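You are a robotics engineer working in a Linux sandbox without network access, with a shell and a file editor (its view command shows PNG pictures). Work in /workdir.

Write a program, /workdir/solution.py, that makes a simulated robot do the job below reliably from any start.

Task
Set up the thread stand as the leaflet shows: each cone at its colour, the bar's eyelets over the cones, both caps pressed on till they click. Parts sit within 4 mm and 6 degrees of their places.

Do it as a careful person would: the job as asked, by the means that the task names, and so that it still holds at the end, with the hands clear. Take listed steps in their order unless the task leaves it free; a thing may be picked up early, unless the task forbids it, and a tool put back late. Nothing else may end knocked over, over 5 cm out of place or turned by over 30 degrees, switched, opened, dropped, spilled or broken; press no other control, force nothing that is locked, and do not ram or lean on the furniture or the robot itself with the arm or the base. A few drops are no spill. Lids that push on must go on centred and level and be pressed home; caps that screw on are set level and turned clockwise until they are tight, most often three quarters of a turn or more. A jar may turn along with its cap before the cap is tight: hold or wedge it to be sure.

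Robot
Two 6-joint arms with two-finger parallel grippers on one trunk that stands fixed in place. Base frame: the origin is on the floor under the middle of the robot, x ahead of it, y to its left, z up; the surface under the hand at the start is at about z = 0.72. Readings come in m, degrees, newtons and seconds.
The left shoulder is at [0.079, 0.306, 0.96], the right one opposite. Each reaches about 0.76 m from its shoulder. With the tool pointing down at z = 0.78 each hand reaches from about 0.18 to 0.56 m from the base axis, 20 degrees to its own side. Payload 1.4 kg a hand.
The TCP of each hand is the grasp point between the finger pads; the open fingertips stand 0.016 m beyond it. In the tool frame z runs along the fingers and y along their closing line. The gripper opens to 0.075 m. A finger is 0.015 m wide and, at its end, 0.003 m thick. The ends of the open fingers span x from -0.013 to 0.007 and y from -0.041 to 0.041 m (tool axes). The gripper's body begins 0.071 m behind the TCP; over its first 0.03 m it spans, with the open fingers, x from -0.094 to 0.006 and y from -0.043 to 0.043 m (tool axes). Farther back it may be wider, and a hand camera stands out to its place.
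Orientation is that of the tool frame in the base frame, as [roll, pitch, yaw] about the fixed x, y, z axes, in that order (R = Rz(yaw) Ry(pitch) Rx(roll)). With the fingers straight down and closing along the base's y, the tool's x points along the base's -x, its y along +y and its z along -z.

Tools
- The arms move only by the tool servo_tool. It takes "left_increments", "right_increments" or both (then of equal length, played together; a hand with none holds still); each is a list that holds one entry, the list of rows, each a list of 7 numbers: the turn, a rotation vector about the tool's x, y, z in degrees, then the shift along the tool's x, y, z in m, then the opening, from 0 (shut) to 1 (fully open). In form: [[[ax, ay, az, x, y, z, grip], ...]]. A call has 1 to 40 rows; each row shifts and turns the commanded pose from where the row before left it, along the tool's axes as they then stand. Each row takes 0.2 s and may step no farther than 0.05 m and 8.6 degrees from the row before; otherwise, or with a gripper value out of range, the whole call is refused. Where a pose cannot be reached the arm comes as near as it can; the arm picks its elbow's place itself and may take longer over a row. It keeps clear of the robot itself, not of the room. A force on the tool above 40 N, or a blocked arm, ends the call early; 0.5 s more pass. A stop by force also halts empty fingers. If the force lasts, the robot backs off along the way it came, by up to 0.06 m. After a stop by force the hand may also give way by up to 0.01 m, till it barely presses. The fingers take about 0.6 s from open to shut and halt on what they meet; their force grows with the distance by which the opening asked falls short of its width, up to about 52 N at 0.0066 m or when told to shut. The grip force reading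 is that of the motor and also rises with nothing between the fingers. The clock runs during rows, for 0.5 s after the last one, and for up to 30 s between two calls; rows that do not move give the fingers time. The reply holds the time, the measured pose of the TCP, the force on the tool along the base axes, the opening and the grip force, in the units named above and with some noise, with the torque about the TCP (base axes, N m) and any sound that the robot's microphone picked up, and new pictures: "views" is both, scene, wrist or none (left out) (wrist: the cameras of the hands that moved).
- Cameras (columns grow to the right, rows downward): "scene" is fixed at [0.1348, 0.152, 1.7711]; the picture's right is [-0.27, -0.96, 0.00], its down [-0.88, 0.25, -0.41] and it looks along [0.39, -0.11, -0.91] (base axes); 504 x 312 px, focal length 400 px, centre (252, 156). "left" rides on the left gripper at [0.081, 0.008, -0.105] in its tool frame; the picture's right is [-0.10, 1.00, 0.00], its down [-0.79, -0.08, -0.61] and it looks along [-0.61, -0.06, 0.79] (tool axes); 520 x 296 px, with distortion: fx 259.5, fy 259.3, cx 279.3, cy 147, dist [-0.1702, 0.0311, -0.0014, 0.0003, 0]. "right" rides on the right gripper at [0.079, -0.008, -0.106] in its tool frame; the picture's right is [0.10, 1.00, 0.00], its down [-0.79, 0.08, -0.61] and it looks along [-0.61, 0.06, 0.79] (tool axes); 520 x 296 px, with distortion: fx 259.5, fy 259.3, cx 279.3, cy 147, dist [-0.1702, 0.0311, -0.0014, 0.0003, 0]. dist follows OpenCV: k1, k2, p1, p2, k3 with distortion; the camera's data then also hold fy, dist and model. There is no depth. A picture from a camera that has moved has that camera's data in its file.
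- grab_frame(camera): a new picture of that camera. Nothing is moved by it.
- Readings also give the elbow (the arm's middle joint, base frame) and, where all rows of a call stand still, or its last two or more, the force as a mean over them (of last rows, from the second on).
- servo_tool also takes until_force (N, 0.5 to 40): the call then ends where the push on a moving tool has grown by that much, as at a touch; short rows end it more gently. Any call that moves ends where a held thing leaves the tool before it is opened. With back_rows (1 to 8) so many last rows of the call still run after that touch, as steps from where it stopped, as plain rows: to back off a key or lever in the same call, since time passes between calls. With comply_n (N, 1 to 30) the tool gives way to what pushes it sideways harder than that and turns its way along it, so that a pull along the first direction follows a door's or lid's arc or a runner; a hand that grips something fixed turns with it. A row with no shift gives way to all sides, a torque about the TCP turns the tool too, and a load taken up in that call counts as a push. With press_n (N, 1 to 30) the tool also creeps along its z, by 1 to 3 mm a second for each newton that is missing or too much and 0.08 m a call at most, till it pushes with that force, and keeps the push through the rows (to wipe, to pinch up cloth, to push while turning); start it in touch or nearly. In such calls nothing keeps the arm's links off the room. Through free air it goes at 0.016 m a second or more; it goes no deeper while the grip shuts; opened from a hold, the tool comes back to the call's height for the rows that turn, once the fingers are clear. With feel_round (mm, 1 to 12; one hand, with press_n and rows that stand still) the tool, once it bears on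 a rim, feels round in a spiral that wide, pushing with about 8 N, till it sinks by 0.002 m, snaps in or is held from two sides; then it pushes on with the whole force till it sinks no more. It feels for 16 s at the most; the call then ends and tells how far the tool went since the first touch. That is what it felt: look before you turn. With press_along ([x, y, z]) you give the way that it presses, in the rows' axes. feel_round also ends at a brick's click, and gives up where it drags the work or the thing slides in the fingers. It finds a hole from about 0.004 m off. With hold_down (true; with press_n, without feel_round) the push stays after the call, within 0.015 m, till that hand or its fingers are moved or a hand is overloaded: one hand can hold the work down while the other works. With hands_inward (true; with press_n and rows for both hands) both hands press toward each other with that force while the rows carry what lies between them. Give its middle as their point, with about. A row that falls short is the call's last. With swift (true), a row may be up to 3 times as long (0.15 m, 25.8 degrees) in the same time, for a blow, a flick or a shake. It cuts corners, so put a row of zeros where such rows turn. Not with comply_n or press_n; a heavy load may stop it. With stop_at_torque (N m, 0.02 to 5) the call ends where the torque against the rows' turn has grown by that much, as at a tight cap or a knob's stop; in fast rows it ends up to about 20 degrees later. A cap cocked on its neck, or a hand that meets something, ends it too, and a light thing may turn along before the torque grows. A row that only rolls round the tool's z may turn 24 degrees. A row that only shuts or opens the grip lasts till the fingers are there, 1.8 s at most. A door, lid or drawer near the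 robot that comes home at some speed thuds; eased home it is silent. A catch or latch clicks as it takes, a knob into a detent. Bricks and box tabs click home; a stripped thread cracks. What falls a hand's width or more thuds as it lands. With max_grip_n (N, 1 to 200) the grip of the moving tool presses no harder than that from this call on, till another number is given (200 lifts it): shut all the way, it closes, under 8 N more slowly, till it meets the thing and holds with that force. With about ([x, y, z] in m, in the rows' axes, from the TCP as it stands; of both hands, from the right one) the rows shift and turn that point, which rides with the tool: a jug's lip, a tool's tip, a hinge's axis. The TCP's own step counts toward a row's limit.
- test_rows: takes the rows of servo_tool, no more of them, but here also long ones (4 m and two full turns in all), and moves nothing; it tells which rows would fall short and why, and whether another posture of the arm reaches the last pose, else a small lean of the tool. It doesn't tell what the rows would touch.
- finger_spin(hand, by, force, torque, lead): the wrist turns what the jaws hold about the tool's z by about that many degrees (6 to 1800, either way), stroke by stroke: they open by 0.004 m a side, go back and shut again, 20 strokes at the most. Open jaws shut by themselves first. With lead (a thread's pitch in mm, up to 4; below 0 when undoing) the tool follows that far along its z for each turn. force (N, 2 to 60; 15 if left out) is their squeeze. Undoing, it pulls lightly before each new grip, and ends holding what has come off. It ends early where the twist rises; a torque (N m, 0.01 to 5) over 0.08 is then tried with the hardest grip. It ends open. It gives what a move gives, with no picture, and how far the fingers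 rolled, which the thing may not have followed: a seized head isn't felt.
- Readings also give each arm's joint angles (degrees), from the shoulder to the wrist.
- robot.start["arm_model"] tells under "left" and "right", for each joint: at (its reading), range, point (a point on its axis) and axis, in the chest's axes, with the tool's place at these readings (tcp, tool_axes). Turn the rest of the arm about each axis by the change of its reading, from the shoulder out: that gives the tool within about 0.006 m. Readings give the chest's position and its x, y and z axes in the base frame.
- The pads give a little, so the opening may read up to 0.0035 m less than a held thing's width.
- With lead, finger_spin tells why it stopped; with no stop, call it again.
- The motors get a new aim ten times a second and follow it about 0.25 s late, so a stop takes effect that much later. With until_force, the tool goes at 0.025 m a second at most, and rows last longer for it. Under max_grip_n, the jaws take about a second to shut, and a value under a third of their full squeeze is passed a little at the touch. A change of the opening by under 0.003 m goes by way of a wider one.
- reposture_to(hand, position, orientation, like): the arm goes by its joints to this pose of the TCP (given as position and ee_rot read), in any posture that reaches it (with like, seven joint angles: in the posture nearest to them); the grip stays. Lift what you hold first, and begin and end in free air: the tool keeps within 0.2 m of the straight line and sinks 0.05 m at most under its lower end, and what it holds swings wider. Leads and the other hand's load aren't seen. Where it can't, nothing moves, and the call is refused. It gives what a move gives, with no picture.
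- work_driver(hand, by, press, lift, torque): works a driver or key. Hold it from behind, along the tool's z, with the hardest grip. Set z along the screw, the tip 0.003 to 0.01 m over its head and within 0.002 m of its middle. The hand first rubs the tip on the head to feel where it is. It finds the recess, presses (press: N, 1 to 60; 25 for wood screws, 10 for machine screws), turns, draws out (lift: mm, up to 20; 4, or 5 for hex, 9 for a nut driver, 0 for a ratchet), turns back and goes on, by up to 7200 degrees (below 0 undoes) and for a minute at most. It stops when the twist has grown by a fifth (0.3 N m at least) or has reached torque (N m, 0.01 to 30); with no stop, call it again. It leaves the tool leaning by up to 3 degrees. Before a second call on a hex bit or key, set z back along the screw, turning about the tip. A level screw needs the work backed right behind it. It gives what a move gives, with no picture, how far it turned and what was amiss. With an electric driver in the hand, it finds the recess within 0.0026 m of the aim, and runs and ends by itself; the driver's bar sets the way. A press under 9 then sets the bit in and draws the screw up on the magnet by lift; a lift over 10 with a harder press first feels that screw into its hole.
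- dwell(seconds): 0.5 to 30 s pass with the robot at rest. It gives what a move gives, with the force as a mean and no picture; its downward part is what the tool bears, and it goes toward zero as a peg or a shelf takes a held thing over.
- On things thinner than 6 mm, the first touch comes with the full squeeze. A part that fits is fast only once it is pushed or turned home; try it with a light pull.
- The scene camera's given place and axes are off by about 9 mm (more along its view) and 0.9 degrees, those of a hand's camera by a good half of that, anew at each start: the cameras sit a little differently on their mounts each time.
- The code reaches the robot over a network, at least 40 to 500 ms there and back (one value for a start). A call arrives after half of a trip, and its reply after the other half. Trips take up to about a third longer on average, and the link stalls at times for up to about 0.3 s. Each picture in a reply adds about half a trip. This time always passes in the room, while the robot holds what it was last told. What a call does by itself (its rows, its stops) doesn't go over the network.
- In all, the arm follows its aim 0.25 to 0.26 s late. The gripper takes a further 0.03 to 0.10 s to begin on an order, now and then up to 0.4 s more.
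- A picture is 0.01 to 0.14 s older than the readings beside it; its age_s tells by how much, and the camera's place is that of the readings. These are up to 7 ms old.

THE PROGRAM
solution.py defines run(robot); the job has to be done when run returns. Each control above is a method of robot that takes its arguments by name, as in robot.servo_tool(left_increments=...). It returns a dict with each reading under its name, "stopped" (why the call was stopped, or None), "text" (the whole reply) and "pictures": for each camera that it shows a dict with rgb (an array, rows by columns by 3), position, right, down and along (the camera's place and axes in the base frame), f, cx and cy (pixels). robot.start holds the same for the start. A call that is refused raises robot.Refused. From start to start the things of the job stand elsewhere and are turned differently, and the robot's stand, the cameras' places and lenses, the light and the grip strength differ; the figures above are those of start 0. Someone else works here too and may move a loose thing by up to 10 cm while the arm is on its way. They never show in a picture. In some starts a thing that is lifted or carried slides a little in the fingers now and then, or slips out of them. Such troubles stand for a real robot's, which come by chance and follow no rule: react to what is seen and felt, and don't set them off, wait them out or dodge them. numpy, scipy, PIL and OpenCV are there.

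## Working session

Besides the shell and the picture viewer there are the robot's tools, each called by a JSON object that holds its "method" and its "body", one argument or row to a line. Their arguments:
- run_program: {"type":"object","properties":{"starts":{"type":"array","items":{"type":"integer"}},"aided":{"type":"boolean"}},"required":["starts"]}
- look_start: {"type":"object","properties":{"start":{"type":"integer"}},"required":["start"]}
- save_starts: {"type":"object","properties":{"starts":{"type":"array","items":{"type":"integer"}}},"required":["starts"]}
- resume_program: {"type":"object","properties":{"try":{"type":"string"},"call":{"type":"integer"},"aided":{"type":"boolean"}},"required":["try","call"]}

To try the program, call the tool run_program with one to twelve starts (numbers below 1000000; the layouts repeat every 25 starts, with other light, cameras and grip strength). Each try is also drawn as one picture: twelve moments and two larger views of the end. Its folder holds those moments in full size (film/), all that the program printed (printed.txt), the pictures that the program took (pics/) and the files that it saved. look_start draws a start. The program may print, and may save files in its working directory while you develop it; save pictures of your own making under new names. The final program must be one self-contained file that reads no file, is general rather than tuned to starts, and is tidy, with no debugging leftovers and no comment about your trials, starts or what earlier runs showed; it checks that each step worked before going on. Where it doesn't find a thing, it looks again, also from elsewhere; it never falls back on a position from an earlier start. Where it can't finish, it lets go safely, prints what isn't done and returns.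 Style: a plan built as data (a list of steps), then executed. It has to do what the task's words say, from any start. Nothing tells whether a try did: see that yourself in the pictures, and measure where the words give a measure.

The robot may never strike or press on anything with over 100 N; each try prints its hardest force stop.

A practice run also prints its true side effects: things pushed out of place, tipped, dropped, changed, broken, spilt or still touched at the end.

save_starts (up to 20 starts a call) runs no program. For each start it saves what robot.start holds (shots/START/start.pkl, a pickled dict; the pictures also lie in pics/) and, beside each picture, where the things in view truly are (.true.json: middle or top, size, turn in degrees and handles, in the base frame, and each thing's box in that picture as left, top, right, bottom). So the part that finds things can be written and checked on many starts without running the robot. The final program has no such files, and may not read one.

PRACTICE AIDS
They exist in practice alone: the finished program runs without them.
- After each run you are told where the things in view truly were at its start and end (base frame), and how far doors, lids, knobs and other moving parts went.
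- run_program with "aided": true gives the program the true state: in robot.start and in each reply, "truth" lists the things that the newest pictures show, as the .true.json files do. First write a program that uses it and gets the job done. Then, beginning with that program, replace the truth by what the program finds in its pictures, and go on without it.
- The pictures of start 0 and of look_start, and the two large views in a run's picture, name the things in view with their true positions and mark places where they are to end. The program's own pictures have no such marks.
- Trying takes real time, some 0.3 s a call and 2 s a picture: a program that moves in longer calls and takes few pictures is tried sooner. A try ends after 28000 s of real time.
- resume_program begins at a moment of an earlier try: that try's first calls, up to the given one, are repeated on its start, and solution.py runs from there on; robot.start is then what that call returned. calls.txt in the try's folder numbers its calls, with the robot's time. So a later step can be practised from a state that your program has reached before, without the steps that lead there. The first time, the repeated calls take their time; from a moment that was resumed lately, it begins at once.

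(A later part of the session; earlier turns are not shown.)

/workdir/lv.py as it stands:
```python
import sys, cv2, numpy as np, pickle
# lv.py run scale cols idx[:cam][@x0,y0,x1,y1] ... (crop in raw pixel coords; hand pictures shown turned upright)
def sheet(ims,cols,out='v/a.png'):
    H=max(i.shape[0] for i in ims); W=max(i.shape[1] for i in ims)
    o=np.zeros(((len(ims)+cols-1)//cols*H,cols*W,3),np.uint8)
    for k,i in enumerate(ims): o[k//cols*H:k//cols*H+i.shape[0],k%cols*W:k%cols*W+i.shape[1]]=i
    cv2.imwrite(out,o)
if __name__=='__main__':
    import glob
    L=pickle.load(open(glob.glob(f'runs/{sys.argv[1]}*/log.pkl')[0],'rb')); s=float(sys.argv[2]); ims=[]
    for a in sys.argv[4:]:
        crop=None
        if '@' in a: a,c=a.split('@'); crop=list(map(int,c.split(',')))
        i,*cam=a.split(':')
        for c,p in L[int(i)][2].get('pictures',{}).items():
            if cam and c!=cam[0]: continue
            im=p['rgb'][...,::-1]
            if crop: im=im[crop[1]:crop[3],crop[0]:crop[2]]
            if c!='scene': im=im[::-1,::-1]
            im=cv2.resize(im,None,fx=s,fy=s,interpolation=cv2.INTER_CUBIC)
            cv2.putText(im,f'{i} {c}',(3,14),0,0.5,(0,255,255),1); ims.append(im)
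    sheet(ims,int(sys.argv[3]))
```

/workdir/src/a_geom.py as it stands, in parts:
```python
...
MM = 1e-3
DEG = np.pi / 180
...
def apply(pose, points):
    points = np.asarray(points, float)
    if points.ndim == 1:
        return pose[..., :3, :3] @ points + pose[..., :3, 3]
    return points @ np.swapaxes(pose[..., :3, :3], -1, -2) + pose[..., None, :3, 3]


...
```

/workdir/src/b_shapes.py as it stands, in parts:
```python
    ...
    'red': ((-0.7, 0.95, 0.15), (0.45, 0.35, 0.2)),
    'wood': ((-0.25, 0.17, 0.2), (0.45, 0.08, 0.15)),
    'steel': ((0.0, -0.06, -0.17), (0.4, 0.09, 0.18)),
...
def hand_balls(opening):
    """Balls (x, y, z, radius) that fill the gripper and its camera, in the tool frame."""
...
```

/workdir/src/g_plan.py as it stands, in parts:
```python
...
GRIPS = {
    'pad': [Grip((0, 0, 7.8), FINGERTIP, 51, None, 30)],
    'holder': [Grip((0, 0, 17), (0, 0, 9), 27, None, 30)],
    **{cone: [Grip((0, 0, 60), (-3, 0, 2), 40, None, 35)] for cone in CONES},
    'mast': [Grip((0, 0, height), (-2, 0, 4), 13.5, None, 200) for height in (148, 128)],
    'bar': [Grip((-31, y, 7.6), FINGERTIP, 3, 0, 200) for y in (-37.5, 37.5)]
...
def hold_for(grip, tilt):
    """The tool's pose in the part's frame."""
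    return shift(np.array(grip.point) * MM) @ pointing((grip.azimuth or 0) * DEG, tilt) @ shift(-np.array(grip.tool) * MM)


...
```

```bash
cd /workdir && cat src/e_scene.py src/f_move.py
```

```text
# ---------------------------------------------------------------- the scene, kept up by looking

WANTED = {'pad': 4, 'holder': 4, **{cone: 1 for cone in CONES}, 'rack': 1, 'bar': 1, 'cap': 2}
FIXTURES = ('leaflet', 'walls')
OBLONG = {'bar': 360, 'rack': 180, 'stocked rack': 180}
MODEL_DOUBT = spread(0.2, 0.08)


def on_table(kind, mm):
    """The doubt about a thing that stands on the table, within so many mm."""
    return spread(np.array([mm, mm, 0.15]), np.array([0.1, 0.1, mm / 2 if kind in OBLONG else 0]))


class Scene:
    def __init__(self, start):
        self.belief = Belief()
        self.arms = [Arm(side, start, self.belief) for side in ('right', 'left')]
        self.base = None
        self.things = []
        self.threads = np.zeros((len(SPINDLES), len(THREADS)))
        for arm in self.arms:
            self.find_fingers(arm, Picture(start['pictures'][arm.side]))

    def add(self, kind, parent, local, doubt):
        self.things.append(self.belief.add(Thing(kind, parent, local), doubt))
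        return self.things[-1]

    def remove(self, thing):
        for child in [other for other in self.things if other.parent is thing]:
            self.remove(child)
        self.things.remove(thing)
        self.belief.remove(thing)

    def loose(self, kind):
        return [thing for thing in self.things
                if thing.kind == kind and thing.seat is None and not isinstance(thing.parent, Arm)]

    def lacking(self):
        return [kind for kind, count in WANTED.items() if sum(thing.kind == kind for thing in self.things) < count]

    def other(self, arm):
        return self.arms[arm is self.arms[0]]

    def take(self, origin, member, fit, gate=25):
        """Feeds a fit to the filter unless it is too far from what is expected."""
        soften = np.linalg.inv(np.eye(6) + fit.weight @ MODEL_DOUBT)
        if self.belief.surprise(origin, member, fit.pose, soften @ fit.weight) > gate:
            return False
        self.belief.absorb(origin, member, fit.pose, soften @ fit.weight, soften @ fit.pull)
        return True

    def find_fingers(self, arm, picture):
        """The fingers' outline tells where the camera sits on the hand."""
        doubt = self.belief.doubt_between(arm.camera, arm)
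        fit = picture.search(fingers_shape(arm.opening), inverse(arm.camera.local), doubt, draws=4000, tries=6)
        arm.knows_camera = fit.score > 0.7 and self.take(arm.camera, arm, fit)

    def blockers(self, camera, shape=None, pose=None, without=None):
        """What may hide a shape at this pose in the camera's frame."""
        back, found = inverse(camera.pose), []
        for thing in self.things:
            if thing is not without:
                found.append((thing.shape, back @ thing.pose, 1.5 * MM))
        other = self.other(camera.parent)
        found.append((hand_shape(round(other.opening, 3)), back @ other.pose, 2 * MM))
        if shape is None:
            return found
        middle = apply(pose, shape.middle)

        def in_line(blocker, at, _):
            centre = apply(at, blocker.middle)
            share = np.clip(centre @ middle / (middle @ middle), 0, 1)
            return norm(centre - share * middle) < blocker.size + shape.size

        return [blocker for blocker in found if in_line(*blocker)]

    def track(self, picture, camera, thing):
        """Fits one known thing. True if it is there, False if it isn't, None if the picture can't tell."""
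        pose, doubt = inverse(camera.pose) @ thing.pose, self.belief.doubt_between(camera, thing)
        middle = apply(pose, thing.shape.middle)
        if middle[2] + thing.shape.size < 0.02 or norm(middle) > 0.62:
            return None
        blockers = self.blockers(camera, thing.shape, pose, thing)
        points, _, normals = picture.outline(thing.shape, pose, blockers)
        if len(points) < 14:
            return None
        slopes = picture.slopes(pose, points, normals)
        blur = np.sqrt(((slopes @ doubt) * slopes).sum(1).mean())
        share = len(points) / len(thing.shape.edges(place_of(inverse(pose)))[0])
        if blur > 2.5 and share < 0.3:
            return None
        if blur > 1.6:
            fit = picture.search(thing.shape, pose, doubt, blockers, draws=int(min(40000, 300 + 40 * blur ** 2)),
                                 tries=3 if blur < 8 else 10)
        else:
            fit = picture.fit(thing.shape, pose, doubt, blockers, slack=2.5 * blur)
        self.note(thing, fit, blur, share)
        if fit.score > (0.55 if blur < 2.5 else 0.62) and fit.count >= 12 and self.take(camera, thing, fit):
            return True
        return False if share > 0.55 else None

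    def note(self, *args):
        pass

    def see(self, arm, data, hunt=()):
        """Takes in one picture; looks for more things of the kinds to hunt. Returns track's verdicts."""
        picture, camera = Picture(data), arm.camera
        if not arm.knows_camera:
            self.find_fingers(arm, picture)
        picture.mask_gripper(inverse(camera.local), arm.opening)
        if self.base is None and not self.find_base(picture, camera):
            return {}
        known = [thing for thing in self.things if thing.kind not in FIXTURES]
        known.sort(key=lambda thing: (thing is not self.base, thing.parent is None))
        verdicts = {thing: self.track(picture, camera, thing) for thing in known}
        for thing, verdict in verdicts.items():
            if verdict:
                thing.sightings, thing.misses = thing.sightings + 1, 0
                self.belief.loosen(thing, spread(np.array([0.05, 0.05, 0.0]), 0) * (thing is not self.base))
            elif verdict is False and any(verdicts.values()):
                thing.misses += 1
                if thing.parent is None and thing is not self.base and thing.misses > min(1, thing.sightings - 1):
                    self.remove(thing)
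        if any(verdicts.values()) and self.find_tint(picture, camera, self.base.pose):
            if verdicts[self.base]:
                self.read_labels(picture, camera)
            for kind in WANTED:
                if kind in self.lacking() or (kind in hunt and kind not in OBLONG):
                    verdicts.update(dict.fromkeys(self.find(picture, camera, kind), True))
        return verdicts

    def find_tint(self, picture, camera, base):
        """The table's colour in this picture, against which other colours are told."""
        grid = np.mgrid[-0.17:0.27:0.015, -0.47:0.38:0.015, 0:1].reshape(3, -1).T
        grid = grid[(grid[:, 0] < -0.06) | (np.abs(grid[:, 1]) > 0.23)]
        rows, columns, ok = picture.cells(picture.pixels(apply(inverse(camera.pose) @ base, grid)))
        features = picture.features()[rows[ok], columns[ok]]
        features = features[features[:, 2] > np.percentile(features[:, 2], 70) - 0.12] if len(features) else features
        if len(features) >= 20:
            picture.tint = np.median(features, 0)
        return picture.tint is not None

    def find_base(self, picture, camera):
        guess = shift((0.5, 0.02, TABLE))
        if not self.find_tint(picture, camera, guess):
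            return False
        base = self.add('base', None, guess, spread(np.array([55, 55, 0.05]), np.array([0.02, 0.02, 3])))
        expected, doubt = inverse(camera.pose) @ guess, self.belief.doubt_between(camera, base)
        steps = np.random.default_rng(1).multivariate_normal(np.zeros(6), doubt, 60000, method='eigh')
        poses = expected @ from_twist(steps)
        colour, share = picture.colour_scores(base.shape, poses)
        poses = poses[np.argsort(-colour * (share > 0.4))[:1500]]
        order = np.argsort(-picture.edge_scores(base.shape, poses[0], poses, 9))
        fits = [picture.search(base.shape, expected, doubt, start=pose, within=doubt / 80, tries=2)
                for pose in poses[order[:8]]]
        fit = max(fits, key=lambda fit: (fit.score - 0.35) * fit.count)
        if fit.score < 0.66 or fit.count < 150 or not self.take(camera, base, fit):
            self.remove(base)
            return False
        self.base = base
        self.add('leaflet', base, LEAFLET, spread(0, 0))
        self.add('walls', base, np.eye(4), spread(0, 0))
        return True

    def read_labels(self, picture, camera):
        """Gathers votes on which colour each spindle's label has."""
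        points = apply(inverse(camera.pose) @ self.base.pose, self.base.shape.probes[1][1])
        rows, columns, ok = picture.cells(picture.pixels(points))
        ok &= picture.unblocked(points, self.blockers(camera, without=self.base))
        for i, colour in enumerate(THREADS):
            self.threads[:, i] += (picture.colour_map(colour)[rows, columns] * ok).reshape(len(SPINDLES), -1).sum(1)

    def label_cones(self):
        """The cone that belongs on each spindle."""
        order = max(itertools.permutations(range(len(THREADS))),
                    key=lambda order: self.threads[range(len(order)), order].sum())
        return [CONES[i] for i in order]

    def free_spots(self, step, rim, gap):
        """Places on the table, this far inside its rim and this far from all things."""
        low, high = TABLE_TOP[0] + rim, TABLE_TOP[1] - rim
        spots = apply(self.base.pose, np.mgrid[low[0]:high[0]:step, low[1]:high[1]:step, 0:1].reshape(3, -1).T)
        return spots[self.distance(spots + 5 * MM * UP, within=2 * gap) > gap]

    def find(self, picture, camera, kind):
        """Looks over the table for things of this kind that aren't known yet."""
        most, kind = WANTED[kind] + 3, 'stocked rack' if kind == 'rack' else kind
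        shape, back, found = SHAPES[kind], inverse(camera.pose), []
        spots = self.free_spots(5 * MM, 0, 6 * MM)
        spots = spots[norm(spots - place_of(camera.pose), axis=1) < 0.58]
        poses = shift(spots) @ turn(Z, bearing(spots - place_of(camera.pose)))
        if kind in OBLONG:
            colour, points = shape.probes[0]
            rows, columns, ok = picture.cells(picture.pixels(apply(back @ poses, points.mean(0))))
            poses = poses[picture.colour_map(colour)[rows, columns] * ok > 0.5]
            poses = (shift(place_of(poses))[:, None] @ turn(Z, np.arange(0, OBLONG[kind], 4) * DEG)).reshape(-1, 4, 4)
        colour, share = picture.colour_scores(shape, back @ poses)
        poses = poses[(colour > 0.65) & (share > 0.5)]
        colour, share = picture.colour_scores(shape, back @ poses, self.blockers(camera))
        poses = poses[(colour > 0.65) & (share > 0.5)]
        scores = np.zeros(len(poses))
        tiles = np.c_[place_of(poses)[:, :2] // 0.08, heading(poses) // (20 * DEG) * (kind in OBLONG)]
        for tile in np.unique(tiles, axis=0):
            inside = np.flatnonzero((tiles == tile).all(1))
            scores[inside] = picture.edge_scores(shape, back @ poses[inside[len(inside) // 2]], back @ poses[inside], 5)
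        for _ in range(most):
            if not len(scores) or scores.max() < 0.12:
                break
            pose = poses[scores.argmax()]
            thing = self.confirm(picture, camera, kind, pose)
            found += [thing] if thing else []
            near = norm(place_of(poses) - place_of(pose), axis=1) < (0.03 if thing else 0.012)
            if kind in OBLONG:
                near = bool(thing) | (near & (np.abs(wrapped(heading(poses) - heading(pose))) < 10 * DEG))
            scores[near] = -1
        return found

    def confirm(self, picture, camera, kind, pose):
        """Adds a thing near this pose if its outline and its colour are both there."""
        thing = self.add(kind, None, pose, on_table(kind, 6))
        expected = inverse(camera.pose) @ pose
        blockers = self.blockers(camera, thing.shape, expected, thing)
        fit = picture.search(thing.shape, expected, self.belief.doubt_between(camera, thing), blockers, draws=400)
        colour, share = picture.colour_scores(thing.shape, fit.pose, blockers)
        whole = len(thing.shape.edges(place_of(inverse(fit.pose)))[0])
        self.note(thing, fit, -colour, fit.count / whole)
        apart = self.distance(apply(camera.pose @ fit.pose, thing.shape.probes[0][1]), [thing]).min() > 0
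        if fit.score > 0.68 and fit.count > 0.55 * whole and colour > 0.65 and apart and self.take(camera, thing, fit):
            thing.sightings = 1
            if kind == 'stocked rack':
                self.stock(thing)
            return thing
        self.remove(thing)
        return None

    def stock(self, rack):
        """Enters the masts that a rack just found still holds."""
        rack.kind = 'rack'
        for seat in RACK_SEATS:
            self.add('mast', rack, shift(np.array(seat) * MM), spread(0.7, np.array([1, 1, 0])))

    def distance(self, points, ignore=(), within=0.06):
        """How far each point lies from all things; no more than within is told."""
        flat = points.reshape(-1, 3)
        least = np.full(len(flat), within)
        for thing in self.things:
            if thing not in ignore and not isinstance(thing.parent, Arm):
                local = apply(inverse(thing.pose), flat)
                near = ((local > thing.shape.low - within) & (local < thing.shape.high + within)).all(1)
                if near.any():
                    least[near] = np.minimum(least[near], thing.shape.distance(local[near]))
        return least.reshape(points.shape[:-1])

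    def clearance(self, arm, q, opening, ignore=(), load=None):
        """The least gap between the room and the arm at these joints, with the load's points in its hand."""
        frames = arm.true_frames(q)
        balls, radii = arm_balls(frames, opening)
        gaps = np.minimum(self.distance(balls, ignore) - radii, np.where(radii > 0, balls[..., 2] - radii - TABLE + 2 * MM, 1))
        other = self.other(arm)
        others, other_radii = arm_balls(other.frames, other.opening)
        big, other_big = radii > 0.012, other_radii > 0.012
        apart = norm(balls[:, big, None] - others[other_big], axis=3) - radii[big, None] - other_radii[other_big]
        least = np.minimum(gaps.min(1), apart.min((1, 2)) - 0.02)
        if load is not None:
            least = np.minimum(least, self.distance(apply(frames[:, 6], load), ignore).min(1))
        return least


def arm_balls(frames, opening):
    """Middles and radii of balls that fill the hand and the forearm."""
    hand = hand_balls(round(opening, 3))
    elbow, wrist = frames[..., 2:3, :3, 3], frames[..., 3:4, :3, 3]
    forearm = wrist + (elbow - wrist) * np.linspace(0, 1, 5)[:, None]
    return np.concatenate([apply(frames[..., 6, :, :], hand[:, :3]), forearm], -2), np.r_[hand[:, 3], [0.04] * 5]


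# ---------------------------------------------------------------- moving

STIFFNESS = np.array([80.0, 80, 80, 10, 10, 10])
WIDEST = 0.075


class Mishap(Exception):
    """A step didn't go as planned."""


def raised(pose, height):
    return shift(np.multiply.outer(height, UP)) @ pose


def eased(count):
    return (1 - np.cos(np.arange(1, count + 1) * np.pi / count)) / 2


def blended(a, b, shares):
    """Poses on the straight way from a to b."""
    return a @ from_twist(np.outer(shares, to_twist(inverse(a) @ b)))


class Mover:
    """Moves the arms by their joints, leading each joint by what its friction holds back."""

    def __init__(self, robot, scene):
        self.robot, self.scene = robot, scene
        self.reply = robot.start

    def play(self, arm, commands, **options):
        """Sends the joints through these commands. Returns why the robot stopped, if it did."""
        path = [arm.command]
        for command in commands:
            step = to_twist(inverse(forward(path[-1])[6]) @ forward(command)[6])
            count = int(max(norm(step[:3]) / 0.045, norm(step[3:]) / (7.5 * DEG))) + 1
            path += list(np.linspace(path[-1], command, count + 1)[1:])
        poses = forward(np.array(path))[:, 6]
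        steps = [to_twist(step) for step in inverse(poses[:-1]) @ poses[1:]]
        rows = [[*map(float, step[3:] / DEG), *map(float, step[:3]), float(arm.grip)] for step in steps]
        for first in range(0, len(rows), 40):
            self.reply = self.robot.servo_tool(**{arm.side + '_increments': [rows[first:first + 40]]}, **options)
            sent, stopped = path[first + 1:first + 41], self.reply['stopped']
            arm.follow(self.reply, [] if stopped else sent)
            arm.command = arm.q.copy() if stopped else sent[-1]
            if stopped:
                return stopped
        return None

    def look(self, arm, hunt=()):
        self.reply = self.robot.grab_frame(camera=arm.side)
        arm.follow(self.reply)
        return self.scene.see(arm, self.reply['pictures'][arm.side], hunt)

    def set_grip(self, arm, opening, **options):
        arm.grip = float(np.clip(opening / WIDEST, 0, 1))
        self.play(arm, [arm.command] * 2, **options)

    def trace(self, arm, path):
        """Follows a path of joint readings that begins where the arm is."""
        lead, slack, last, commands = np.clip(arm.command - arm.q, *(1.5 * arm.lead)), arm.slack, arm.q, []
        for q in path:
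            lead = np.where(q > last, np.minimum(lead + 30 * (q - last), np.maximum(lead, arm.lead[1])),
                            np.maximum(lead + 30 * (q - last), np.minimum(lead, arm.lead[0])))
            slack, last = np.clip(slack + (q - last) / (0.04 * DEG), -1, 1), q
            commands.append(q + lead + (slack - arm.slack) * PLAY)
        return self.play(arm, commands + commands[-1:])

    def glide(self, arm, *goals, pace=4 * MM):
        """Takes the fingers along straight lines through the goals."""
        poses, here = [], arm.pose
        for goal in goals:
            step = to_twist(inverse(here) @ goal)
            count = int(max(norm(step[:3]) / pace, norm(step[3:]) / (pace * 4))) + 3
            poses, here = poses + list(blended(here, goal, eased(count))), goal
        path, room = arm.joints_for(np.array(poses), arm.slack)
        if room.min() < -9 * DEG:
            raise Mishap('a place is out of reach')
        return self.trace(arm, path)

    def nudge(self, arm, points, wanted):
        """Brings points that ride with the hand over their places, by the wrist's light joints alone."""
        slopes = jacobian(arm.frames)[:, 3:]
        local = apply(inverse(arm.pose), points)
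        moves = np.array([(arm.pose[:3, :3] @ (slopes[:3] + np.cross(slopes[3:].T, p).T))[:2] for p in local])
        moves = moves.reshape(-1, 3)
        cost = np.diag([0.03, 0.03, 0.03 if len(points) > 1 else 1]) ** 2
        step = np.r_[0, 0, 0, np.linalg.solve(moves.T @ moves + cost, moves.T @ (wanted - points)[:, :2].ravel())]
        way = np.sign(step)
        lead = way * np.maximum(np.abs(np.where(way > 0, arm.lead[1], arm.lead[0])) * 0.9, way * (arm.command - arm.q))
        command = np.where(np.abs(step) > 0.07 * DEG, arm.q + step + lead + (way - arm.slack) * PLAY, arm.command)
        self.play(arm, [(arm.command + 2 * command) / 3, command, command])

    def bear(self, arm, point, force, rows=5):
        """Presses straight down at a point with so many newtons; 0 takes the push off again."""
        local = apply(inverse(arm.pose), point)
        push = arm.pose[:3, :3].T @ -UP
        torques = jacobian(arm.frames).T @ np.r_[push, np.cross(local, push)]
        command = arm.q + force * torques / STIFFNESS + FRICTION * np.tanh(20 * torques) * (force > 0)
        return self.play(arm, list(np.linspace(arm.command, command, rows + 1)[1:]) + [command])

    def route(self, arm, goal, opening, ignore=()):
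        """Joint readings to pass through on a way to the goal that keeps clear of everything."""
        load = None if arm.held is None else apply(arm.held.local, arm.held.shape.hull)
        ends = np.array([arm.q, goal])
        poses = arm.true_frames(ends)[:, 6]
        end_gaps = self.scene.clearance(arm, ends, opening, ignore, load)
        vias = []
        for end, pose in zip(ends, poses):
            inward = (place_of(arm.root) - place_of(pose)) * (1, 1, 0)
            moves = [up * UP + back * inward / norm(inward)
                     for up in (0, 0.03, 0.06, 0.1, 0.15) for back in (0, 0.05, 0.1, 0.17)]
            q, room = arm.joints_for(shift(moves[1:]) @ pose)
            vias.append([tuple(end)] + [tuple(via) for via in q[room > 0]])

        @functools.cache
        def tip(q):
            return place_of(arm.true_frames(np.array(q))[6])

        @functools.cache
        def spare(a, b):
            q = np.linspace(a, b, int(max(norm(tip(a) - tip(b)) / 0.012, np.abs(np.subtract(a, b)).max() / 0.08)) + 2)
            away = norm(place_of(arm.true_frames(q)[:, 6:]) - place_of(poses), axis=2)
            need = np.minimum((end_gaps - MM + 0.25 * away).min(1), 0.016)
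            return (self.scene.clearance(arm, q, opening, ignore, load) - need).min()

        ways = [(tuple(arm.q), a, b, tuple(goal)) for a in vias[0] for b in vias[1]]
        ways.sort(key=lambda way: sum(norm(tip(a) - tip(b)) + 0.02 for a, b in zip(way, way[1:]) if a != b))
        for allowance in (0, 5 * MM, 10 * MM):
            for way in ways:
                if all(spare(way[i], way[i + 1]) > -allowance for i in (0, 2, 1)):
                    return [np.array(b) for a, b in zip(way, way[1:]) if a != b]
        raise Mishap('there is no free way')

    def travel(self, arm, goal, opening=None, ignore=()):
        """Goes to a pose round whatever is in the way."""
        q, room = arm.joints_for(goal, arm.slack)
        if room < -6 * DEG:
            raise Mishap('a place is out of reach')
        if self.scene.base is None:
            way = [q]
        else:
            way = self.route(arm, q, max(arm.opening, opening or 0), ignore)
        if opening is not None:
            arm.grip = opening / WIDEST
        path = [arm.q]
        for via in way:
            step = to_twist(inverse(forward(path[-1])[6]) @ forward(via)[6])
            count = int(max(norm(step[:3]) / 0.02, norm(step[3:]) / (4 * DEG))) + 3
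            path += list(path[-1] + np.outer(eased(count), via - path[-1])) + [via]
        stopped = self.trace(arm, path[1:] or path)
        if stopped:
            raise Mishap(stopped)
```

```bash
cd /workdir && cat src/g_plan.py src/h_job.py
```

```text
# ---------------------------------------------------------------- choosing how to hold a part

# In mm: the point of the part that is gripped, where that lies in the tool frame, and the width there.
Grip = namedtuple('Grip', 'point tool width azimuth force')
Choice = namedtuple('Choice', 'score arm grip hold pick put')

FINGERTIP = (1, 0, 11)
GRIPS = {
    'pad': [Grip((0, 0, 7.8), FINGERTIP, 51, None, 30)],
    'holder': [Grip((0, 0, 17), (0, 0, 9), 27, None, 30)],
    **{cone: [Grip((0, 0, 60), (-3, 0, 2), 40, None, 35)] for cone in CONES},
    'mast': [Grip((0, 0, height), (-2, 0, 4), 13.5, None, 200) for height in (148, 128)],
    'bar': [Grip((-31, y, 7.6), FINGERTIP, 3, 0, 200) for y in (-37.5, 37.5)]
    + [Grip((0, 0, 8.5), FINGERTIP, 22, azimuth, 200) for azimuth in (90, -90)],
    'cap': [Grip((0, 0, 10), FINGERTIP, 19, None, 200)],
}
TILTS = np.arange(10, 81, 5) * DEG
SWERVES = np.array([0, 8, -8, 16, -16, 28, -28, 42, -42, 60, -60]) * DEG
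BACK_OFF = 0.05


def hold_for(grip, tilt):
    """The tool's pose in the part's frame."""
    return shift(np.array(grip.point) * MM) @ pointing((grip.azimuth or 0) * DEG, tilt) @ shift(-np.array(grip.tool) * MM)


def upright(pose):
    return shift(place_of(pose)) @ turn(Z, heading(pose))


def backed_off(tool, distance=BACK_OFF):
    """The pose from which the fingers come in."""
    way = UP - tool[..., :3, 2]
    return shift(distance * way / norm(way, axis=-1, keepdims=True)) @ tool


def gape(grip):
    """How wide the fingers open to take a part."""
    return min(WIDEST, (grip.width + 20) * MM)


def rate_holds(scene, arm, grip, poses, rise, ignore, opening):
    """For each pose of a part and each tilt: how good the best stance of the arm is, and the part's pose then."""
    poses = poses[:, None, None]
    if grip.azimuth is None:
        swerves = SWERVES[:, None]
        poses = shift(place_of(poses)) @ turn(Z, bearing(place_of(poses) - place_of(arm.root)) + swerves)
    else:
        swerves = np.zeros((1, 1))
    tools = poses @ hold_for(grip, TILTS)
    q, room = arm.joints_for(np.stack([tools, raised(tools, rise / 2), raised(tools, rise), backed_off(tools)], -3))
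    room, gap = room.min(-1), np.full(room.shape[:-1], -1.0)
    able = room > 0
    if able.any():
        gap[able] = scene.clearance(arm, q[able].reshape(-1, 6), opening, ignore).reshape(-1, 4).min(1)
    score = np.minimum(gap / 0.012, 1) + 0.4 * np.minimum(room / (15 * DEG), 1) - 0.25 * np.abs(swerves)
    score = np.where(able & (gap > 1.5 * MM), score, -9.0)
    best = score.argmax(1)
    rows = np.arange(len(best))[:, None]
    return score.max(1), poses[rows, best, 0]


def tilt_cost(kind):
    return 0.3 * np.abs(TILTS - (50 if kind == 'mast' else 25) * DEG)


def lift_height(kind):
    return 0.05 if kind == 'mast' else 0.03


def rate_picks(scene, arm, grip, thing):
    scores, poses = rate_holds(scene, arm, grip, upright(thing.pose)[None], lift_height(thing.kind), [thing], gape(grip))
    return scores[0], poses[0]


def rate_seat(scene, arm, grip, seat, entry, ignore):
    scores, poses = rate_holds(scene, arm, grip, seat[None], entry + 0.015, ignore, (grip.width + 10) * MM)
    return scores[0], poses[0]


def direct_choice(scene, things, seat, entry):
    """The best way to take one of the things straight to the seat, and the thing; or None."""
    best, kind = None, things[0].kind
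    for arm, grip in itertools.product(scene.arms, GRIPS[kind]):
        put_scores, puts = rate_seat(scene, arm, grip, seat, entry, things)
        for thing in things if put_scores.max() > -9 else ():
            pick_scores, picks = rate_picks(scene, arm, grip, thing)
            scores = pick_scores + put_scores - tilt_cost(kind) - 0.002 * abs(grip.point[2] - 148) * (kind == 'mast')
            i = scores.argmax()
            if scores[i] > -3 and (best is None or scores[i] > best[0].score):
                best = Choice(scores[i], arm, grip, hold_for(grip, TILTS[i]), picks[i], puts[i]), thing
    return best


def relay_choice(scene, things, seat, entry):
    """A way to put one of the things down at a spot from which it can be taken to the seat."""
    best, kind = None, things[0].kind
    shape = SHAPES[kind]
    spots = scene.free_spots(0.04, 0.035, 0.02 + min(shape.size, 0.026))
    yaws = np.arange(0, 360, 30) if kind in OBLONG else np.zeros(1)
    spots = (shift(spots)[:, None] @ turn(Z, yaws * DEG)).reshape(-1, 4, 4)
    hulls = apply(spots, shape.hull)
    inside = apply(inverse(scene.base.pose), hulls)[..., :2]
    fits = ((inside > TABLE_TOP[0] + 0.012) & (inside < TABLE_TOP[1] - 0.012)).all((1, 2))
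    spots = spots[fits & (scene.distance(hulls, things[:1] * (len(things) == 1)).min(1) > 0.018)]
    spots = spots[np.random.default_rng(2).permutation(len(spots))[:40]]
    if not len(spots):
        return None
    onward, spot_ratings = np.full(len(spots), -9.0), {}
    ways = list(itertools.product(scene.arms, GRIPS[kind]))
    for arm, grip in ways:
        spot_ratings[arm, grip] = rate_holds(scene, arm, grip, spots, 0.03, things[:1] * (len(things) == 1), gape(grip))
        scores = spot_ratings[arm, grip][0] + rate_seat(scene, arm, grip, seat, entry, things)[0] - tilt_cost(kind)
        onward = np.maximum(onward, scores.max(1))
    for (arm, grip), thing in itertools.product(ways, things):
        put_scores, puts = spot_ratings[arm, grip]
        pick_scores, picks = rate_picks(scene, arm, grip, thing)
        scores = pick_scores + put_scores - tilt_cost(kind) + onward[:, None] + 0.3 * (grip.width > 5)
        spot, i = np.unravel_index(scores.argmax(), scores.shape)
        if scores[spot, i] > 0 and (best is None or scores[spot, i] > best[0].score):
            best = Choice(scores[spot, i], arm, grip, hold_for(grip, TILTS[i]), picks[i], puts[spot, i]), thing
    return best


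# ---------------------------------------------------------------- the job

# A step brings a part to its seat. Heights in mm: of the seat over what carries it, and of the way down to it.
Step = namedtuple('Step', 'part index height entry')

PLAN = [
    [Step('pad', i, PLATE, 69) for i in range(4)],
    [Step('holder', i, PLATE + 8, 61) for i in range(4)],
    [Step('cone', i, PLATE + 8, 61) for i in (3, 2, 1, 0)],
    [Step('mast', i, PLATE, 34) for i in (1, 0)],
    [Step('bar', 0, 164.3, 21.2)],
    [Step('cap', i, 176.3, 9.2) for i in (0, 1)],
]

# Where the hands go to look round: x, y, z, azimuth and tilt.
VIEWS = {
    'right': [(0.36, -0.13, 0.97, 30, 0), (0.40, -0.04, 0.93, 25, 5), (0.46, -0.30, 0.92, 0, 10),
              (0.33, -0.33, 0.94, -25, 0), (0.33, -0.29, 0.97, 0, -5)],
    'left': [(0.36, 0.15, 0.99, -25, 0), (0.42, 0.15, 0.98, 25, 25), (0.42, 0.30, 0.99, 5, 20),
             (0.30, 0.33, 0.98, 20, 5), (0.31, 0.29, 1.02, 0, 0)],
}
MORE_VIEWS = {
    'right': [(0.52, -0.36, 0.90, -12, 25), (0.52, -0.28, 0.90, 8, 25), (0.40, -0.37, 0.90, 12, 0),
              (0.27, -0.2, 0.92, 0, -10), (0.30, -0.02, 0.95, 15, -10)],
    'left': [(0.48, 0.33, 0.98, -10, 20), (0.27, 0.2, 0.98, 0, -10), (0.38, 0.36, 0.98, -20, 0)],
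}
REST = {'right': (0.27, -0.31, 0.99, 0, 0), 'left': (0.27, 0.31, 1.0, 0, 0)}
HOVER = 5 * MM


def view_pose(view):
    return shift(view[:3]) @ pointing(view[3] * DEG, view[4] * DEG)


class Job:
    def __init__(self, robot):
        self.scene = Scene(robot.start)
        self.mover = Mover(robot, self.scene)
        self.seated = {}
        self.surveyed = False

    def say(self, *words):
        pass

    def checkpoint(self):
        pass

    # -------- looking round

    def park(self, arm):
        rest = view_pose(REST[arm.side])
        if norm(place_of(arm.pose) - place_of(rest)) > 0.06:
            self.mover.travel(arm, rest)

    def tour(self, arm, views, enough=lambda: False):
        self.park(self.scene.other(arm))
        for view in views:
            if enough():
                return
            try:
                self.mover.travel(arm, view_pose(view), WIDEST)
            except Mishap:
                continue
            self.mover.look(arm, WANTED)
            self.say('view', view, self.scene.lacking())

    def survey(self):
        for arm in self.scene.arms:
            self.tour(arm, VIEWS[arm.side])
        self.search_on()
        self.surveyed = True

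    def search_on(self):
        for arm in self.scene.arms:
            if self.scene.lacking():
                self.tour(arm, MORE_VIEWS[arm.side], lambda: not self.scene.lacking())

    # -------- seats

    def kind_for(self, step):
        return self.scene.label_cones()[step.index] if step.part == 'cone' else step.part

    def carrier(self, step):
        """The thing that the part rides on, and the part's pose on it."""
        masts = [self.seated.get(('mast', i)) for i in range(2)]
        if step.part == 'cap':
            return masts[step.index], shift(step.height * MM * UP)
        if step.part == 'bar':
            a, b = (apply(inverse(self.scene.base.pose) @ mast.pose, step.height * MM * UP) for mast in masts)
            return self.scene.base, shift((a + b) / 2) @ turn(Z, bearing(a - b) - np.pi / 2)
        x, y = (SOCKET_X, SOCKETS[step.index]) if step.part == 'mast' else (0, SPINDLES[step.index])
        return self.scene.base, shift(np.array([x, y, step.height]) * MM)

    def seat(self, step):
        carrier, local = self.carrier(step)
        return carrier.pose @ local

    def mouths(self, step, thing):
        """Where the part's openings are, and the tips that they have to meet."""
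        holes = np.array([(0, y, 0) for y in (SOCKETS if step.part == 'bar' else (0,))]) * MM
        return apply(thing.pose, holes), apply(self.seat(step), holes + step.entry * MM * UP)

    def tool_for(self, arm, step, height):
        """The tool's pose that holds the part upright, this far over the tips."""
        seat, thing = self.seat(step), arm.held
        goal = shift(apply(seat, step.entry * MM * UP) + height * UP)
        return goal @ turn(Z, heading(seat if step.part == 'bar' else thing.pose)) @ inverse(thing.local)

    # -------- taking and leaving

    def sight(self, arm, thing):
        """Looks at a part that is about to be taken; it may have been moved meanwhile."""
        if self.mover.look(arm).get(thing):
            return
        if thing in self.scene.things:
            self.scene.belief.loosen(thing, on_table(thing.kind, 5))
            if self.mover.look(arm).get(thing):
                return
        if thing in self.scene.things and thing.parent is None:
            self.scene.remove(thing)
        raise Mishap(f'the {thing.kind} is not where it was')

    def pick(self, thing, choice):
        arm, mover, belief = choice.arm, self.mover, self.scene.belief
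        yaw = heading(choice.pick) - (heading(thing.pose) if thing.kind in OBLONG else 0)

        def grasp():
            if thing.kind in OBLONG:
                return upright(thing.pose) @ turn(Z, yaw) @ choice.hold
            return shift(place_of(thing.pose) + choice.grip.point[2] * MM * (thing.pose[:3, 2] - UP)) @ turn(Z, yaw) @ choice.hold

        self.park(self.scene.other(arm))
        mover.travel(arm, backed_off(grasp()), gape(choice.grip))
        self.sight(arm, thing)
        mover.glide(arm, backed_off(grasp(), 0.014), pace=6 * MM)
        mover.look(arm)
        for _ in range(4):
            mover.glide(arm, grasp())
            off = place_of(arm.pose) - place_of(grasp())
            self.say('grasp off', off / MM)
            if norm(off[:2]) < 1.5 * MM and -2.5 * MM < off[2] < 0.8 * MM:
                break
        if norm(off) > 6 * MM:
            mover.glide(arm, backed_off(arm.pose))
            raise Mishap(f'the fingers did not get round the {thing.kind}')
        mover.set_grip(arm, 0, max_grip_n=choice.grip.force)
        self.say('opening', arm.opening / MM)
        if not self.gripping(arm, choice.grip):
            mover.set_grip(arm, gape(choice.grip))
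            belief.loosen(thing, on_table(thing.kind, 4))
            mover.glide(arm, backed_off(arm.pose))
            raise Mishap(f'the fingers missed the {thing.kind}')
        if thing.kind not in OBLONG:
            belief.spin(thing, yaw - heading(thing.pose))
        self.centre(arm, thing, choice.grip)
        mover.look(arm)
        belief.attach(thing, arm)
        belief.loosen(thing, self.play_in_hand(choice.grip, 0.3, 0.8))
        arm.held, arm.hold = thing, choice.grip
        mover.glide(arm, raised(arm.pose, lift_height(thing.kind)))
        self.check_hold(arm)

    def centre(self, arm, thing, grip):
        """The closing fingers have drawn the part to their middle."""
        belief = self.scene.belief
        point = np.array(grip.point) * MM
        belief.loosen(thing, self.play_in_hand(grip, np.array([0.8, 3, 0.1]), np.array([1, 0.3, 2])))
        local = inverse(arm.pose) @ thing.pose
        across = local[1, :3]
        slope = np.r_[across, np.cross(point, across)]
        belief.absorb(arm, thing, shift((0, -apply(local, point)[1], 0)) @ local, np.outer(slope, slope) / (0.5 * MM) ** 2)

    @staticmethod
    def play_in_hand(grip, mm, degrees):
        """A doubt about a part's pose, given along and about the grip's own level axes."""
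        carry = adjoint(shift(np.array(grip.point) * MM) @ turn(Z, (grip.azimuth or 0) * DEG))
        return carry @ spread(mm, degrees * np.array([1, 1, grip.azimuth is not None])) @ carry.T

    @staticmethod
    def gripping(arm, grip):
        return max(grip.width - 7, 0.15 * grip.width) < arm.opening / MM < grip.width + 5

    def check_hold(self, arm):
        """Looks at the part in the hand, which may have slid or dropped out."""
        thing = arm.held
        for mm, degrees in ((0.15, 0.3), (2.5, 5), (6, 12)):
            self.scene.belief.loosen(thing, self.play_in_hand(arm.hold, mm * np.array([1, 0.1, 1]),
                                                              degrees * np.array([0.2, 1, 0.2])))
            verdict = self.mover.look(arm).get(thing)
            if not self.gripping(arm, arm.hold):
                break
            if verdict is not False:
                self.say('held', verdict, to_twist(inverse(hold_for(arm.hold, np.arccos(-arm.pose[2, 2]))) @ inverse(thing.local)) * UNITS)
                return
        raise Mishap(f'the {thing.kind} has slipped')

    def let_go(self, arm, parent, doubt):
        thing = arm.held
        self.scene.belief.attach(thing, parent)
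        self.scene.belief.loosen(thing, doubt)
        arm.held = None
        self.mover.set_grip(arm, arm.opening + 0.012)
        self.mover.glide(arm, backed_off(arm.pose, 0.035), pace=5 * MM)

    def lower(self, arm, goal):
        """Takes the held part down to a pose. Returns how far over it the part stays."""
        thing = arm.held
        for _ in range(3):
            before = place_of(thing.pose)[2]
            self.mover.glide(arm, goal() @ inverse(thing.local))
            left = place_of(thing.pose)[2] - place_of(goal())[2]
            self.say('lower', (place_of(thing.pose) - place_of(goal())) / MM)
            if left < 1.5 * MM or before - place_of(thing.pose)[2] < 0.5 * MM:
                break
        return left

    def put_down(self, arm, spot):
        """Sets the held part down on the table."""
        thing = arm.held
        self.mover.travel(arm, raised(spot, 0.025) @ inverse(thing.local))
        self.check_hold(arm)
        self.lower(arm, lambda: spot)
        self.let_go(arm, None, spread(0, 0))
        self.scene.belief.reset(thing, None, shift((*place_of(thing.pose)[:2], TABLE)) @ turn(Z, heading(thing.pose)),
                                on_table(thing.kind, 2))
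        self.mover.look(arm)

    # -------- fitting a part

    def aim(self, arm, step, aside, within):
        """Holds the part just over the tips, and aside of them as told."""
        for _ in range(9):
            mouths, tips = self.mouths(step, arm.held)
            off = mouths - tips - aside
            miss, height = norm(off[:, :2], axis=1).max(), off[:, 2].min()
            self.say('aim', off[0] / MM, '%.1f deg' % (lean(arm.held.pose) / DEG))
            if miss > 3 * MM or not 1.5 * MM < height < HOVER + 4 * MM or lean(arm.held.pose) > 2 * DEG:
                goal = shift(aside) @ self.tool_for(arm, step, HOVER)
                self.mover.glide(arm, *[raised(goal, 6 * MM)] * int(height < HOVER + 4 * MM), goal)
            elif miss > within:
                self.mover.nudge(arm, mouths, tips + aside)
            else:
                return

    def depth(self, arm, step):
        """How far the part has gone down past the tips."""
        mouths, tips = self.mouths(step, arm.held)
        return (tips - mouths)[:, 2].min()

    def engage(self, arm, step):
        """Goes down over the tips. True if the part has gone on."""
        reach = min(11 * MM, step.entry * MM)
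        for _ in range(2):
            self.mover.glide(arm, raised(arm.pose, self.depth(arm, step) - reach), pace=2 * MM)
            self.say('engage', self.depth(arm, step) / MM, (np.subtract(*self.mouths(step, arm.held))[0] / MM), self.mover.reply[arm.side + '_wrist_force'])
            if self.depth(arm, step) > 0.6 * reach:
                return True
        return False

    def fit(self, arm, step, put):
        thing, mover = arm.held, self.mover
        mover.travel(arm, raised(put, step.entry * MM + 0.018) @ inverse(thing.local))
        self.check_hold(arm)
        turns = np.arange(12) * 2.4
        tries = np.r_[np.zeros((2, 3)), np.c_[np.cos(turns), np.sin(turns), 0 * turns] * np.linspace(1.6, 3.6, 12)[:, None] * MM]
        for aside in tries:
            self.aim(arm, step, aside, 1.5 * MM)
            self.check_hold(arm)
            self.aim(arm, step, aside, 0.6 * MM)
            if self.engage(arm, step):
                break
            mover.glide(arm, raised(arm.pose, self.depth(arm, step) + 0.014))
        else:
            raise Mishap(f'the {thing.kind} does not go on')
        left = self.lower(arm, lambda: raised(self.tool_for(arm, step, -step.entry * MM), -MM) @ thing.local)
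        if left > 4 * MM:
            mover.bear(arm, place_of(thing.pose), 6)
            mover.bear(arm, place_of(thing.pose), 0)
            self.say('pushed', self.depth(arm, step) / MM - step.entry)
        carrier, local = self.carrier(step)
        self.let_go(arm, carrier, spread(0, 0))
        local = local if step.part == 'bar' else local @ turn(Z, heading(thing.local))
        self.scene.belief.reset(thing, carrier, local, spread(np.array([0.5, 0.5, 3]), np.array([0.7, 0.7, 0.3 * (step.part == 'bar')])))
        thing.seat = step
        self.seated[step.part, step.index] = thing
        verdict = mover.look(arm).get(thing)
        self.say('seated', verdict, to_twist(inverse(local) @ thing.local) * UNITS)

    # -------- the plan

    def choose(self, steps):
        """The first step that can be done straight away, else one whose part can be brought nearer."""
        for planner in (direct_choice, relay_choice):
            for step in steps:
                things = self.scene.loose(self.kind_for(step))
                found = things and planner(self.scene, things, upright(self.seat(step)), step.entry * MM)
                if found:
                    return step, planner is direct_choice, *found
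        raise Mishap('no part for this step is in sight and in reach')

    def advance(self, steps):
        step, direct, choice, thing = self.choose(steps)
        self.say('==', step, direct, choice.arm.side, choice.grip.point, 'score %.2f' % choice.score, 'tilt %.0f' % (np.arccos(-choice.hold[2, 2]) / DEG),
                 place_of(thing.pose), 'az', heading(choice.pick) / DEG, heading(choice.put) / DEG)
        self.pick(thing, choice)
        if direct:
            self.fit(choice.arm, step, choice.put)
        else:
            self.put_down(choice.arm, choice.put)

    def work(self):
        if not self.surveyed:
            self.survey()
        for stage in PLAN:
            while steps := [step for step in stage if (step.part, step.index) not in self.seated]:
                self.checkpoint()
                self.advance(steps)
        for arm in self.scene.arms:
            self.park(arm)


UNITS = np.array([1e3] * 3 + [1 / DEG] * 3)


def run(robot):
    Job(robot).work()
```

```bash
cd /workdir && cat build.py harness.py dev.py ov.py t12.py
```

```text
# build.py [final] | [RUN CALL] [extra.py]
import glob,sys
s=''.join(open(f).read() for f in sorted(glob.glob('/workdir/src/[a-y]_*.py')))
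a=sys.argv[1:]; extra=''.join(open(x).read() for x in a if x.endswith('.py')); a=[x for x in a if not x.endswith('.py')]
if a!=['final']: s+=open('/workdir/harness.py').read()+'RESUME=%r\n'%((a[0],int(a[1])) if a else None,)+extra
open('/workdir/solution.py','w').write(s); compile(s,'s','exec')

# ======== development harness (not part of the final program)
import pickle, os, sys, time, traceback, glob
np.set_printoptions(suppress=True, linewidth=170, precision=2)
class _Log:
    def __init__(s, robot): s.r = robot; s.start = robot.start; s.Refused = robot.Refused; s.log = [('start', {}, robot.start)]
    def __getattr__(s, n):
        f = getattr(s.r, n)
        def g(**k):
            r = f(**k); s.log.append((n, k, r))
            if r.get('stopped'): _say(None, 'STOPPED', r['stopped'])
            for l in r['text'].split('\n'):
                if any(w in l.lower() for w in ('sound', 'click', 'thud', 'heard', 'fell short', 'microphone')): _say(None, 'TEXT', l)
            return r
        return g
class _P(pickle.Pickler):
    def persistent_id(s, o):
        if isinstance(o, _Log): return 'robot'
        if isinstance(o, type) and o.__name__ in globals() and globals()[o.__name__] is o: return 'class ' + o.__name__
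class _U(pickle.Unpickler):
    def persistent_load(s, i): return _G['robot'] if i == 'robot' else globals()[i[6:]]
_G = dict(base=0, views=[], notes=[])
def _n(): return _G['base'] + len(_G['robot'].log) - 1
def _say(self, *w): print(_n(), *w, file=_G['out'], flush=True)
def _checkpoint(self):
    os.makedirs('ck', exist_ok=True); r = self.mover.reply; self.mover.reply = {k: v for k, v in r.items() if k != 'pictures'}
    with open('ck/%d.pkl' % _n(), 'wb') as f: _P(f).dump(self)
    _say(None, 'CHECKPOINT t=%.0f real=%.0f' % (r['time'], time.time() - _G['t0']))
_see = Scene.see
def _see2(self, arm, data, *a, **k):
    _G['notes'] = []; v = _see(self, arm, data, *a, **k)
    _G['views'].append(dict(n=_n(), side=arm.side, data=data, camera=arm.camera.pose.copy(), mount=arm.camera.local.copy(), opening=arm.opening, notes=_G['notes'],
        things=[(t.kind, t.pose.copy(), v.get(t), isinstance(t.parent, Arm), t.seat is not None) for t in self.things]))
    bad = [n for n in _G['notes'] if n[3] >= 0 and n[5] in [id(t) for t, x in v.items() if x is False]]
    if bad: _say(None, '   misses', [n[:5] for n in bad])
    return v
Scene.see = _see2; Job.say = _say; Job.checkpoint = _checkpoint
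Scene.note = lambda s, t, f, b, sh: _G['notes'].append((t.kind, round(float(f.score), 2), f.count, round(float(b), 1), round(sh, 2), id(t)))
def run(robot):
    robot = _G['robot'] = _Log(robot); _G['out'] = open('out.txt', 'w'); _G['t0'] = time.time()
    try:
        if RESUME:
            _G['base'] = RESUME[1]; job = _U(open('/workdir/runs/%s/ck/%d.pkl' % RESUME, 'rb')).load()
        else: job = Job(robot)
        job.work()
    except BaseException as e:
        traceback.print_exc(file=_G['out']); print('ENDED BY', repr(e)[:200])
    finally:
        pickle.dump([(n, k, {a: b for a, b in r.items() if a != 'pictures' or i == 0}) for i, (n, k, r) in enumerate(robot.log)], open('log.pkl', 'wb'))
        pickle.dump(_G['views'], open('views.pkl', 'wb')); _say(None, 'END real=%.0f' % (time.time() - _G['t0'])); _G['out'].close()
import glob,pickle,json,sys,os,time
for _f in sorted(glob.glob('/workdir/src/[a-y]_*.py')): exec(compile(open(_f).read(),_f,'exec'))
np.set_printoptions(suppress=True,linewidth=170,precision=2)
from lv import sheet
U=np.array([1e3]*3+[1/DEG]*3)
def load(run): return pickle.load(open(glob.glob(f'/workdir/runs/{run}*/log.pkl')[0],'rb'))
def draw(pic,items,s=2,crop=None,text=''):
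    im=cv2.resize(pic.rgb.astype(np.uint8)[...,::-1],None,fx=s,fy=s,interpolation=cv2.INTER_CUBIC)
    for shape,T,*o in items:
        col=o[1] if len(o)>1 else (0,255,0)
        for u in pic.outline(shape,T,o[0] if o else ())[1]: cv2.circle(im,tuple(np.round(((u+.5)*s-.5)*8).astype(int)),6,col,-1,cv2.LINE_AA,3)
    if crop is not None:
        x0,y0,x1,y1=[int(max(0,c*s)) for c in crop]; im=im[y0:y1,x0:x1]
    im=np.ascontiguousarray(im[::-1,::-1]); cv2.putText(im,text,(3,14),0,0.5,(0,255,255),1); return im
# ov.py RUN scale cols n[@x0,y0,x1,y1] ... : pictures with the believed outlines (green ok, red miss, blue unknown)
exec(open("/workdir/dev.py").read())
def views(run): return pickle.load(open(glob.glob(f'/workdir/runs/{run}*/views.pkl')[0],'rb'))
def vpic(v):
    p=Picture(v['data']); p.mask_gripper(inverse(v['mount']),v['opening']); back=inverse(v['camera'])
    T=[(SHAPES[k],back@P,1.5*MM) for k,P,*_ in v['things']]
    return p,[(k,T[i][1],[t for j,t in enumerate(T) if j!=i],ok,held,seat) for i,(k,P,ok,held,seat) in enumerate(v['things']) if k not in FIXTURES]
if __name__=='__main__':
    V=views(sys.argv[1]); ims=[]
    for a in sys.argv[4:]:
        n,*c=a.split('@'); v=[v for v in V if v['n']<=int(n)][-1]; p,I=vpic(v); crop=None
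        if c: x0,y0,x1,y1=map(int,c[0].split(',')); crop=(520-x1,296-y1,520-x0,296-y0)
        ims.append(draw(p,[(SHAPES[k],T,bl,{True:(0,255,0),False:(0,0,255),None:(255,128,0)}[ok]) for k,T,bl,ok,*_ in I],float(sys.argv[2]),crop,f"{v['n']} {v['side']}"))
    sheet(ims,int(sys.argv[3]))
exec(open("dev.py").read())
for run in sys.argv[1:]:
    L=load(run); R=type('R',(),{'start':L[0][2]}); J=Job(R); S=J.scene; A={a.side:a for a in S.arms}
    for i in [4,5,3,1,2,6,10,11,9,7,8,12]:
        r=L[i][2]; h=list(r['pictures'])[0]; a=A[h]; a.q=a.joints_in(L[i-1][2]); a.follow(r); S.see(a,r['pictures'][h],hunt=WANTED)
    for a in S.arms: a.q=a.joints_for(view_pose(REST[a.side]))[0]; a.refresh()
    print(run,place_of(S.base.pose))
    for stage in PLAN:
        while steps:=[s for s in stage if (s.part,s.index) not in J.seated]:
            t0=time.time()
            try: step,direct,c,t=J.choose(steps)
            except Mishap as e:
                print('  FAIL',steps[0],[place_of(t.pose) for t in S.loose(J.kind_for(steps[0]))]); step=steps[0]; direct=True; t=(S.loose(J.kind_for(step)) or [S.add(J.kind_for(step),None,np.eye(4),spread(0,0))])[0]
            else: print('  ',step.part,step.index,'D' if direct else 'RELAY',c.arm.side,c.grip.point if step.part in('bar','mast') else '','%.2f tilt %.0f az %.0f %.0f  %.1fs'%(c.score,np.arccos(-c.hold[2,2])/DEG,heading(c.pick)/DEG,heading(c.put)/DEG,time.time()-t0),'' if direct else place_of(c.put),end=';')
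            if direct: t.parent,t.local=J.carrier(step); t.seat=step; J.seated[step.part,step.index]=t
            else: t.local=c.put
        print()
```

View /workdir/start0/pics/000_scene.png

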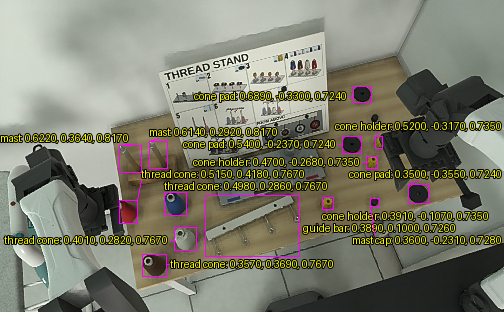

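```bash
cd /workdir && sed -i "s/'wood': ((-0.25, 0.17, 0.2), (0.45, 0.08, 0.15))/'wood': ((-0.08, 0.08, 0.11), (0.42, 0.07, 0.1))/" src/b_shapes.py && cat > t13.py <<'E'
exec(open("dev.py").read())
g=GRIPS['pad'][0]
for t in (10,20,30,40,50,55,60):
    h=hold_for(g,t*DEG); b=hand_balls(0.061); p=apply(h,b[:,:3]); z=(p[:,2]-b[:,3])/MM
    print(t,'lowest finger %.1f'%z[b[:,3]==0].min(),'lowest body %.1f'%z[b[:,3]>0].min())
E
python t13.py; python t10.py 2>&1 | tail -20
```

```text
10 lowest finger 2.0 lowest body 89.9
20 lowest finger 1.2 lowest body 71.7
30 lowest finger 0.7 lowest body 50.6
40 lowest finger 0.3 lowest body 27.6
50 lowest finger 0.2 lowest body 3.5
55 lowest finger 0.2 lowest body -8.8
60 lowest finger 0.3 lowest body -21.1
008_start0 49s  4:10/0 5:9/0 3:8/0 1:10/0 2:12/0 6:12/0 10:9/0 11:11/0 9:6/0 7:10/0 8:9/0 12:8/0 [] True
Traceback (most recent call last):
  File "/workdir/t10.py", line 18, in <module>
    e=min([norm(p[:2]-x['centre'][:2]) for x in c])*1000; out.append(f'{t.kind[:3]}{t.sightings}:{e:.0f}')
      ~~~^^^^^^^^^^^^^^^^^^^^^^^^^^^^^^^^^^^^^^^^^^
ValueError: min() iterable argument is empty
```

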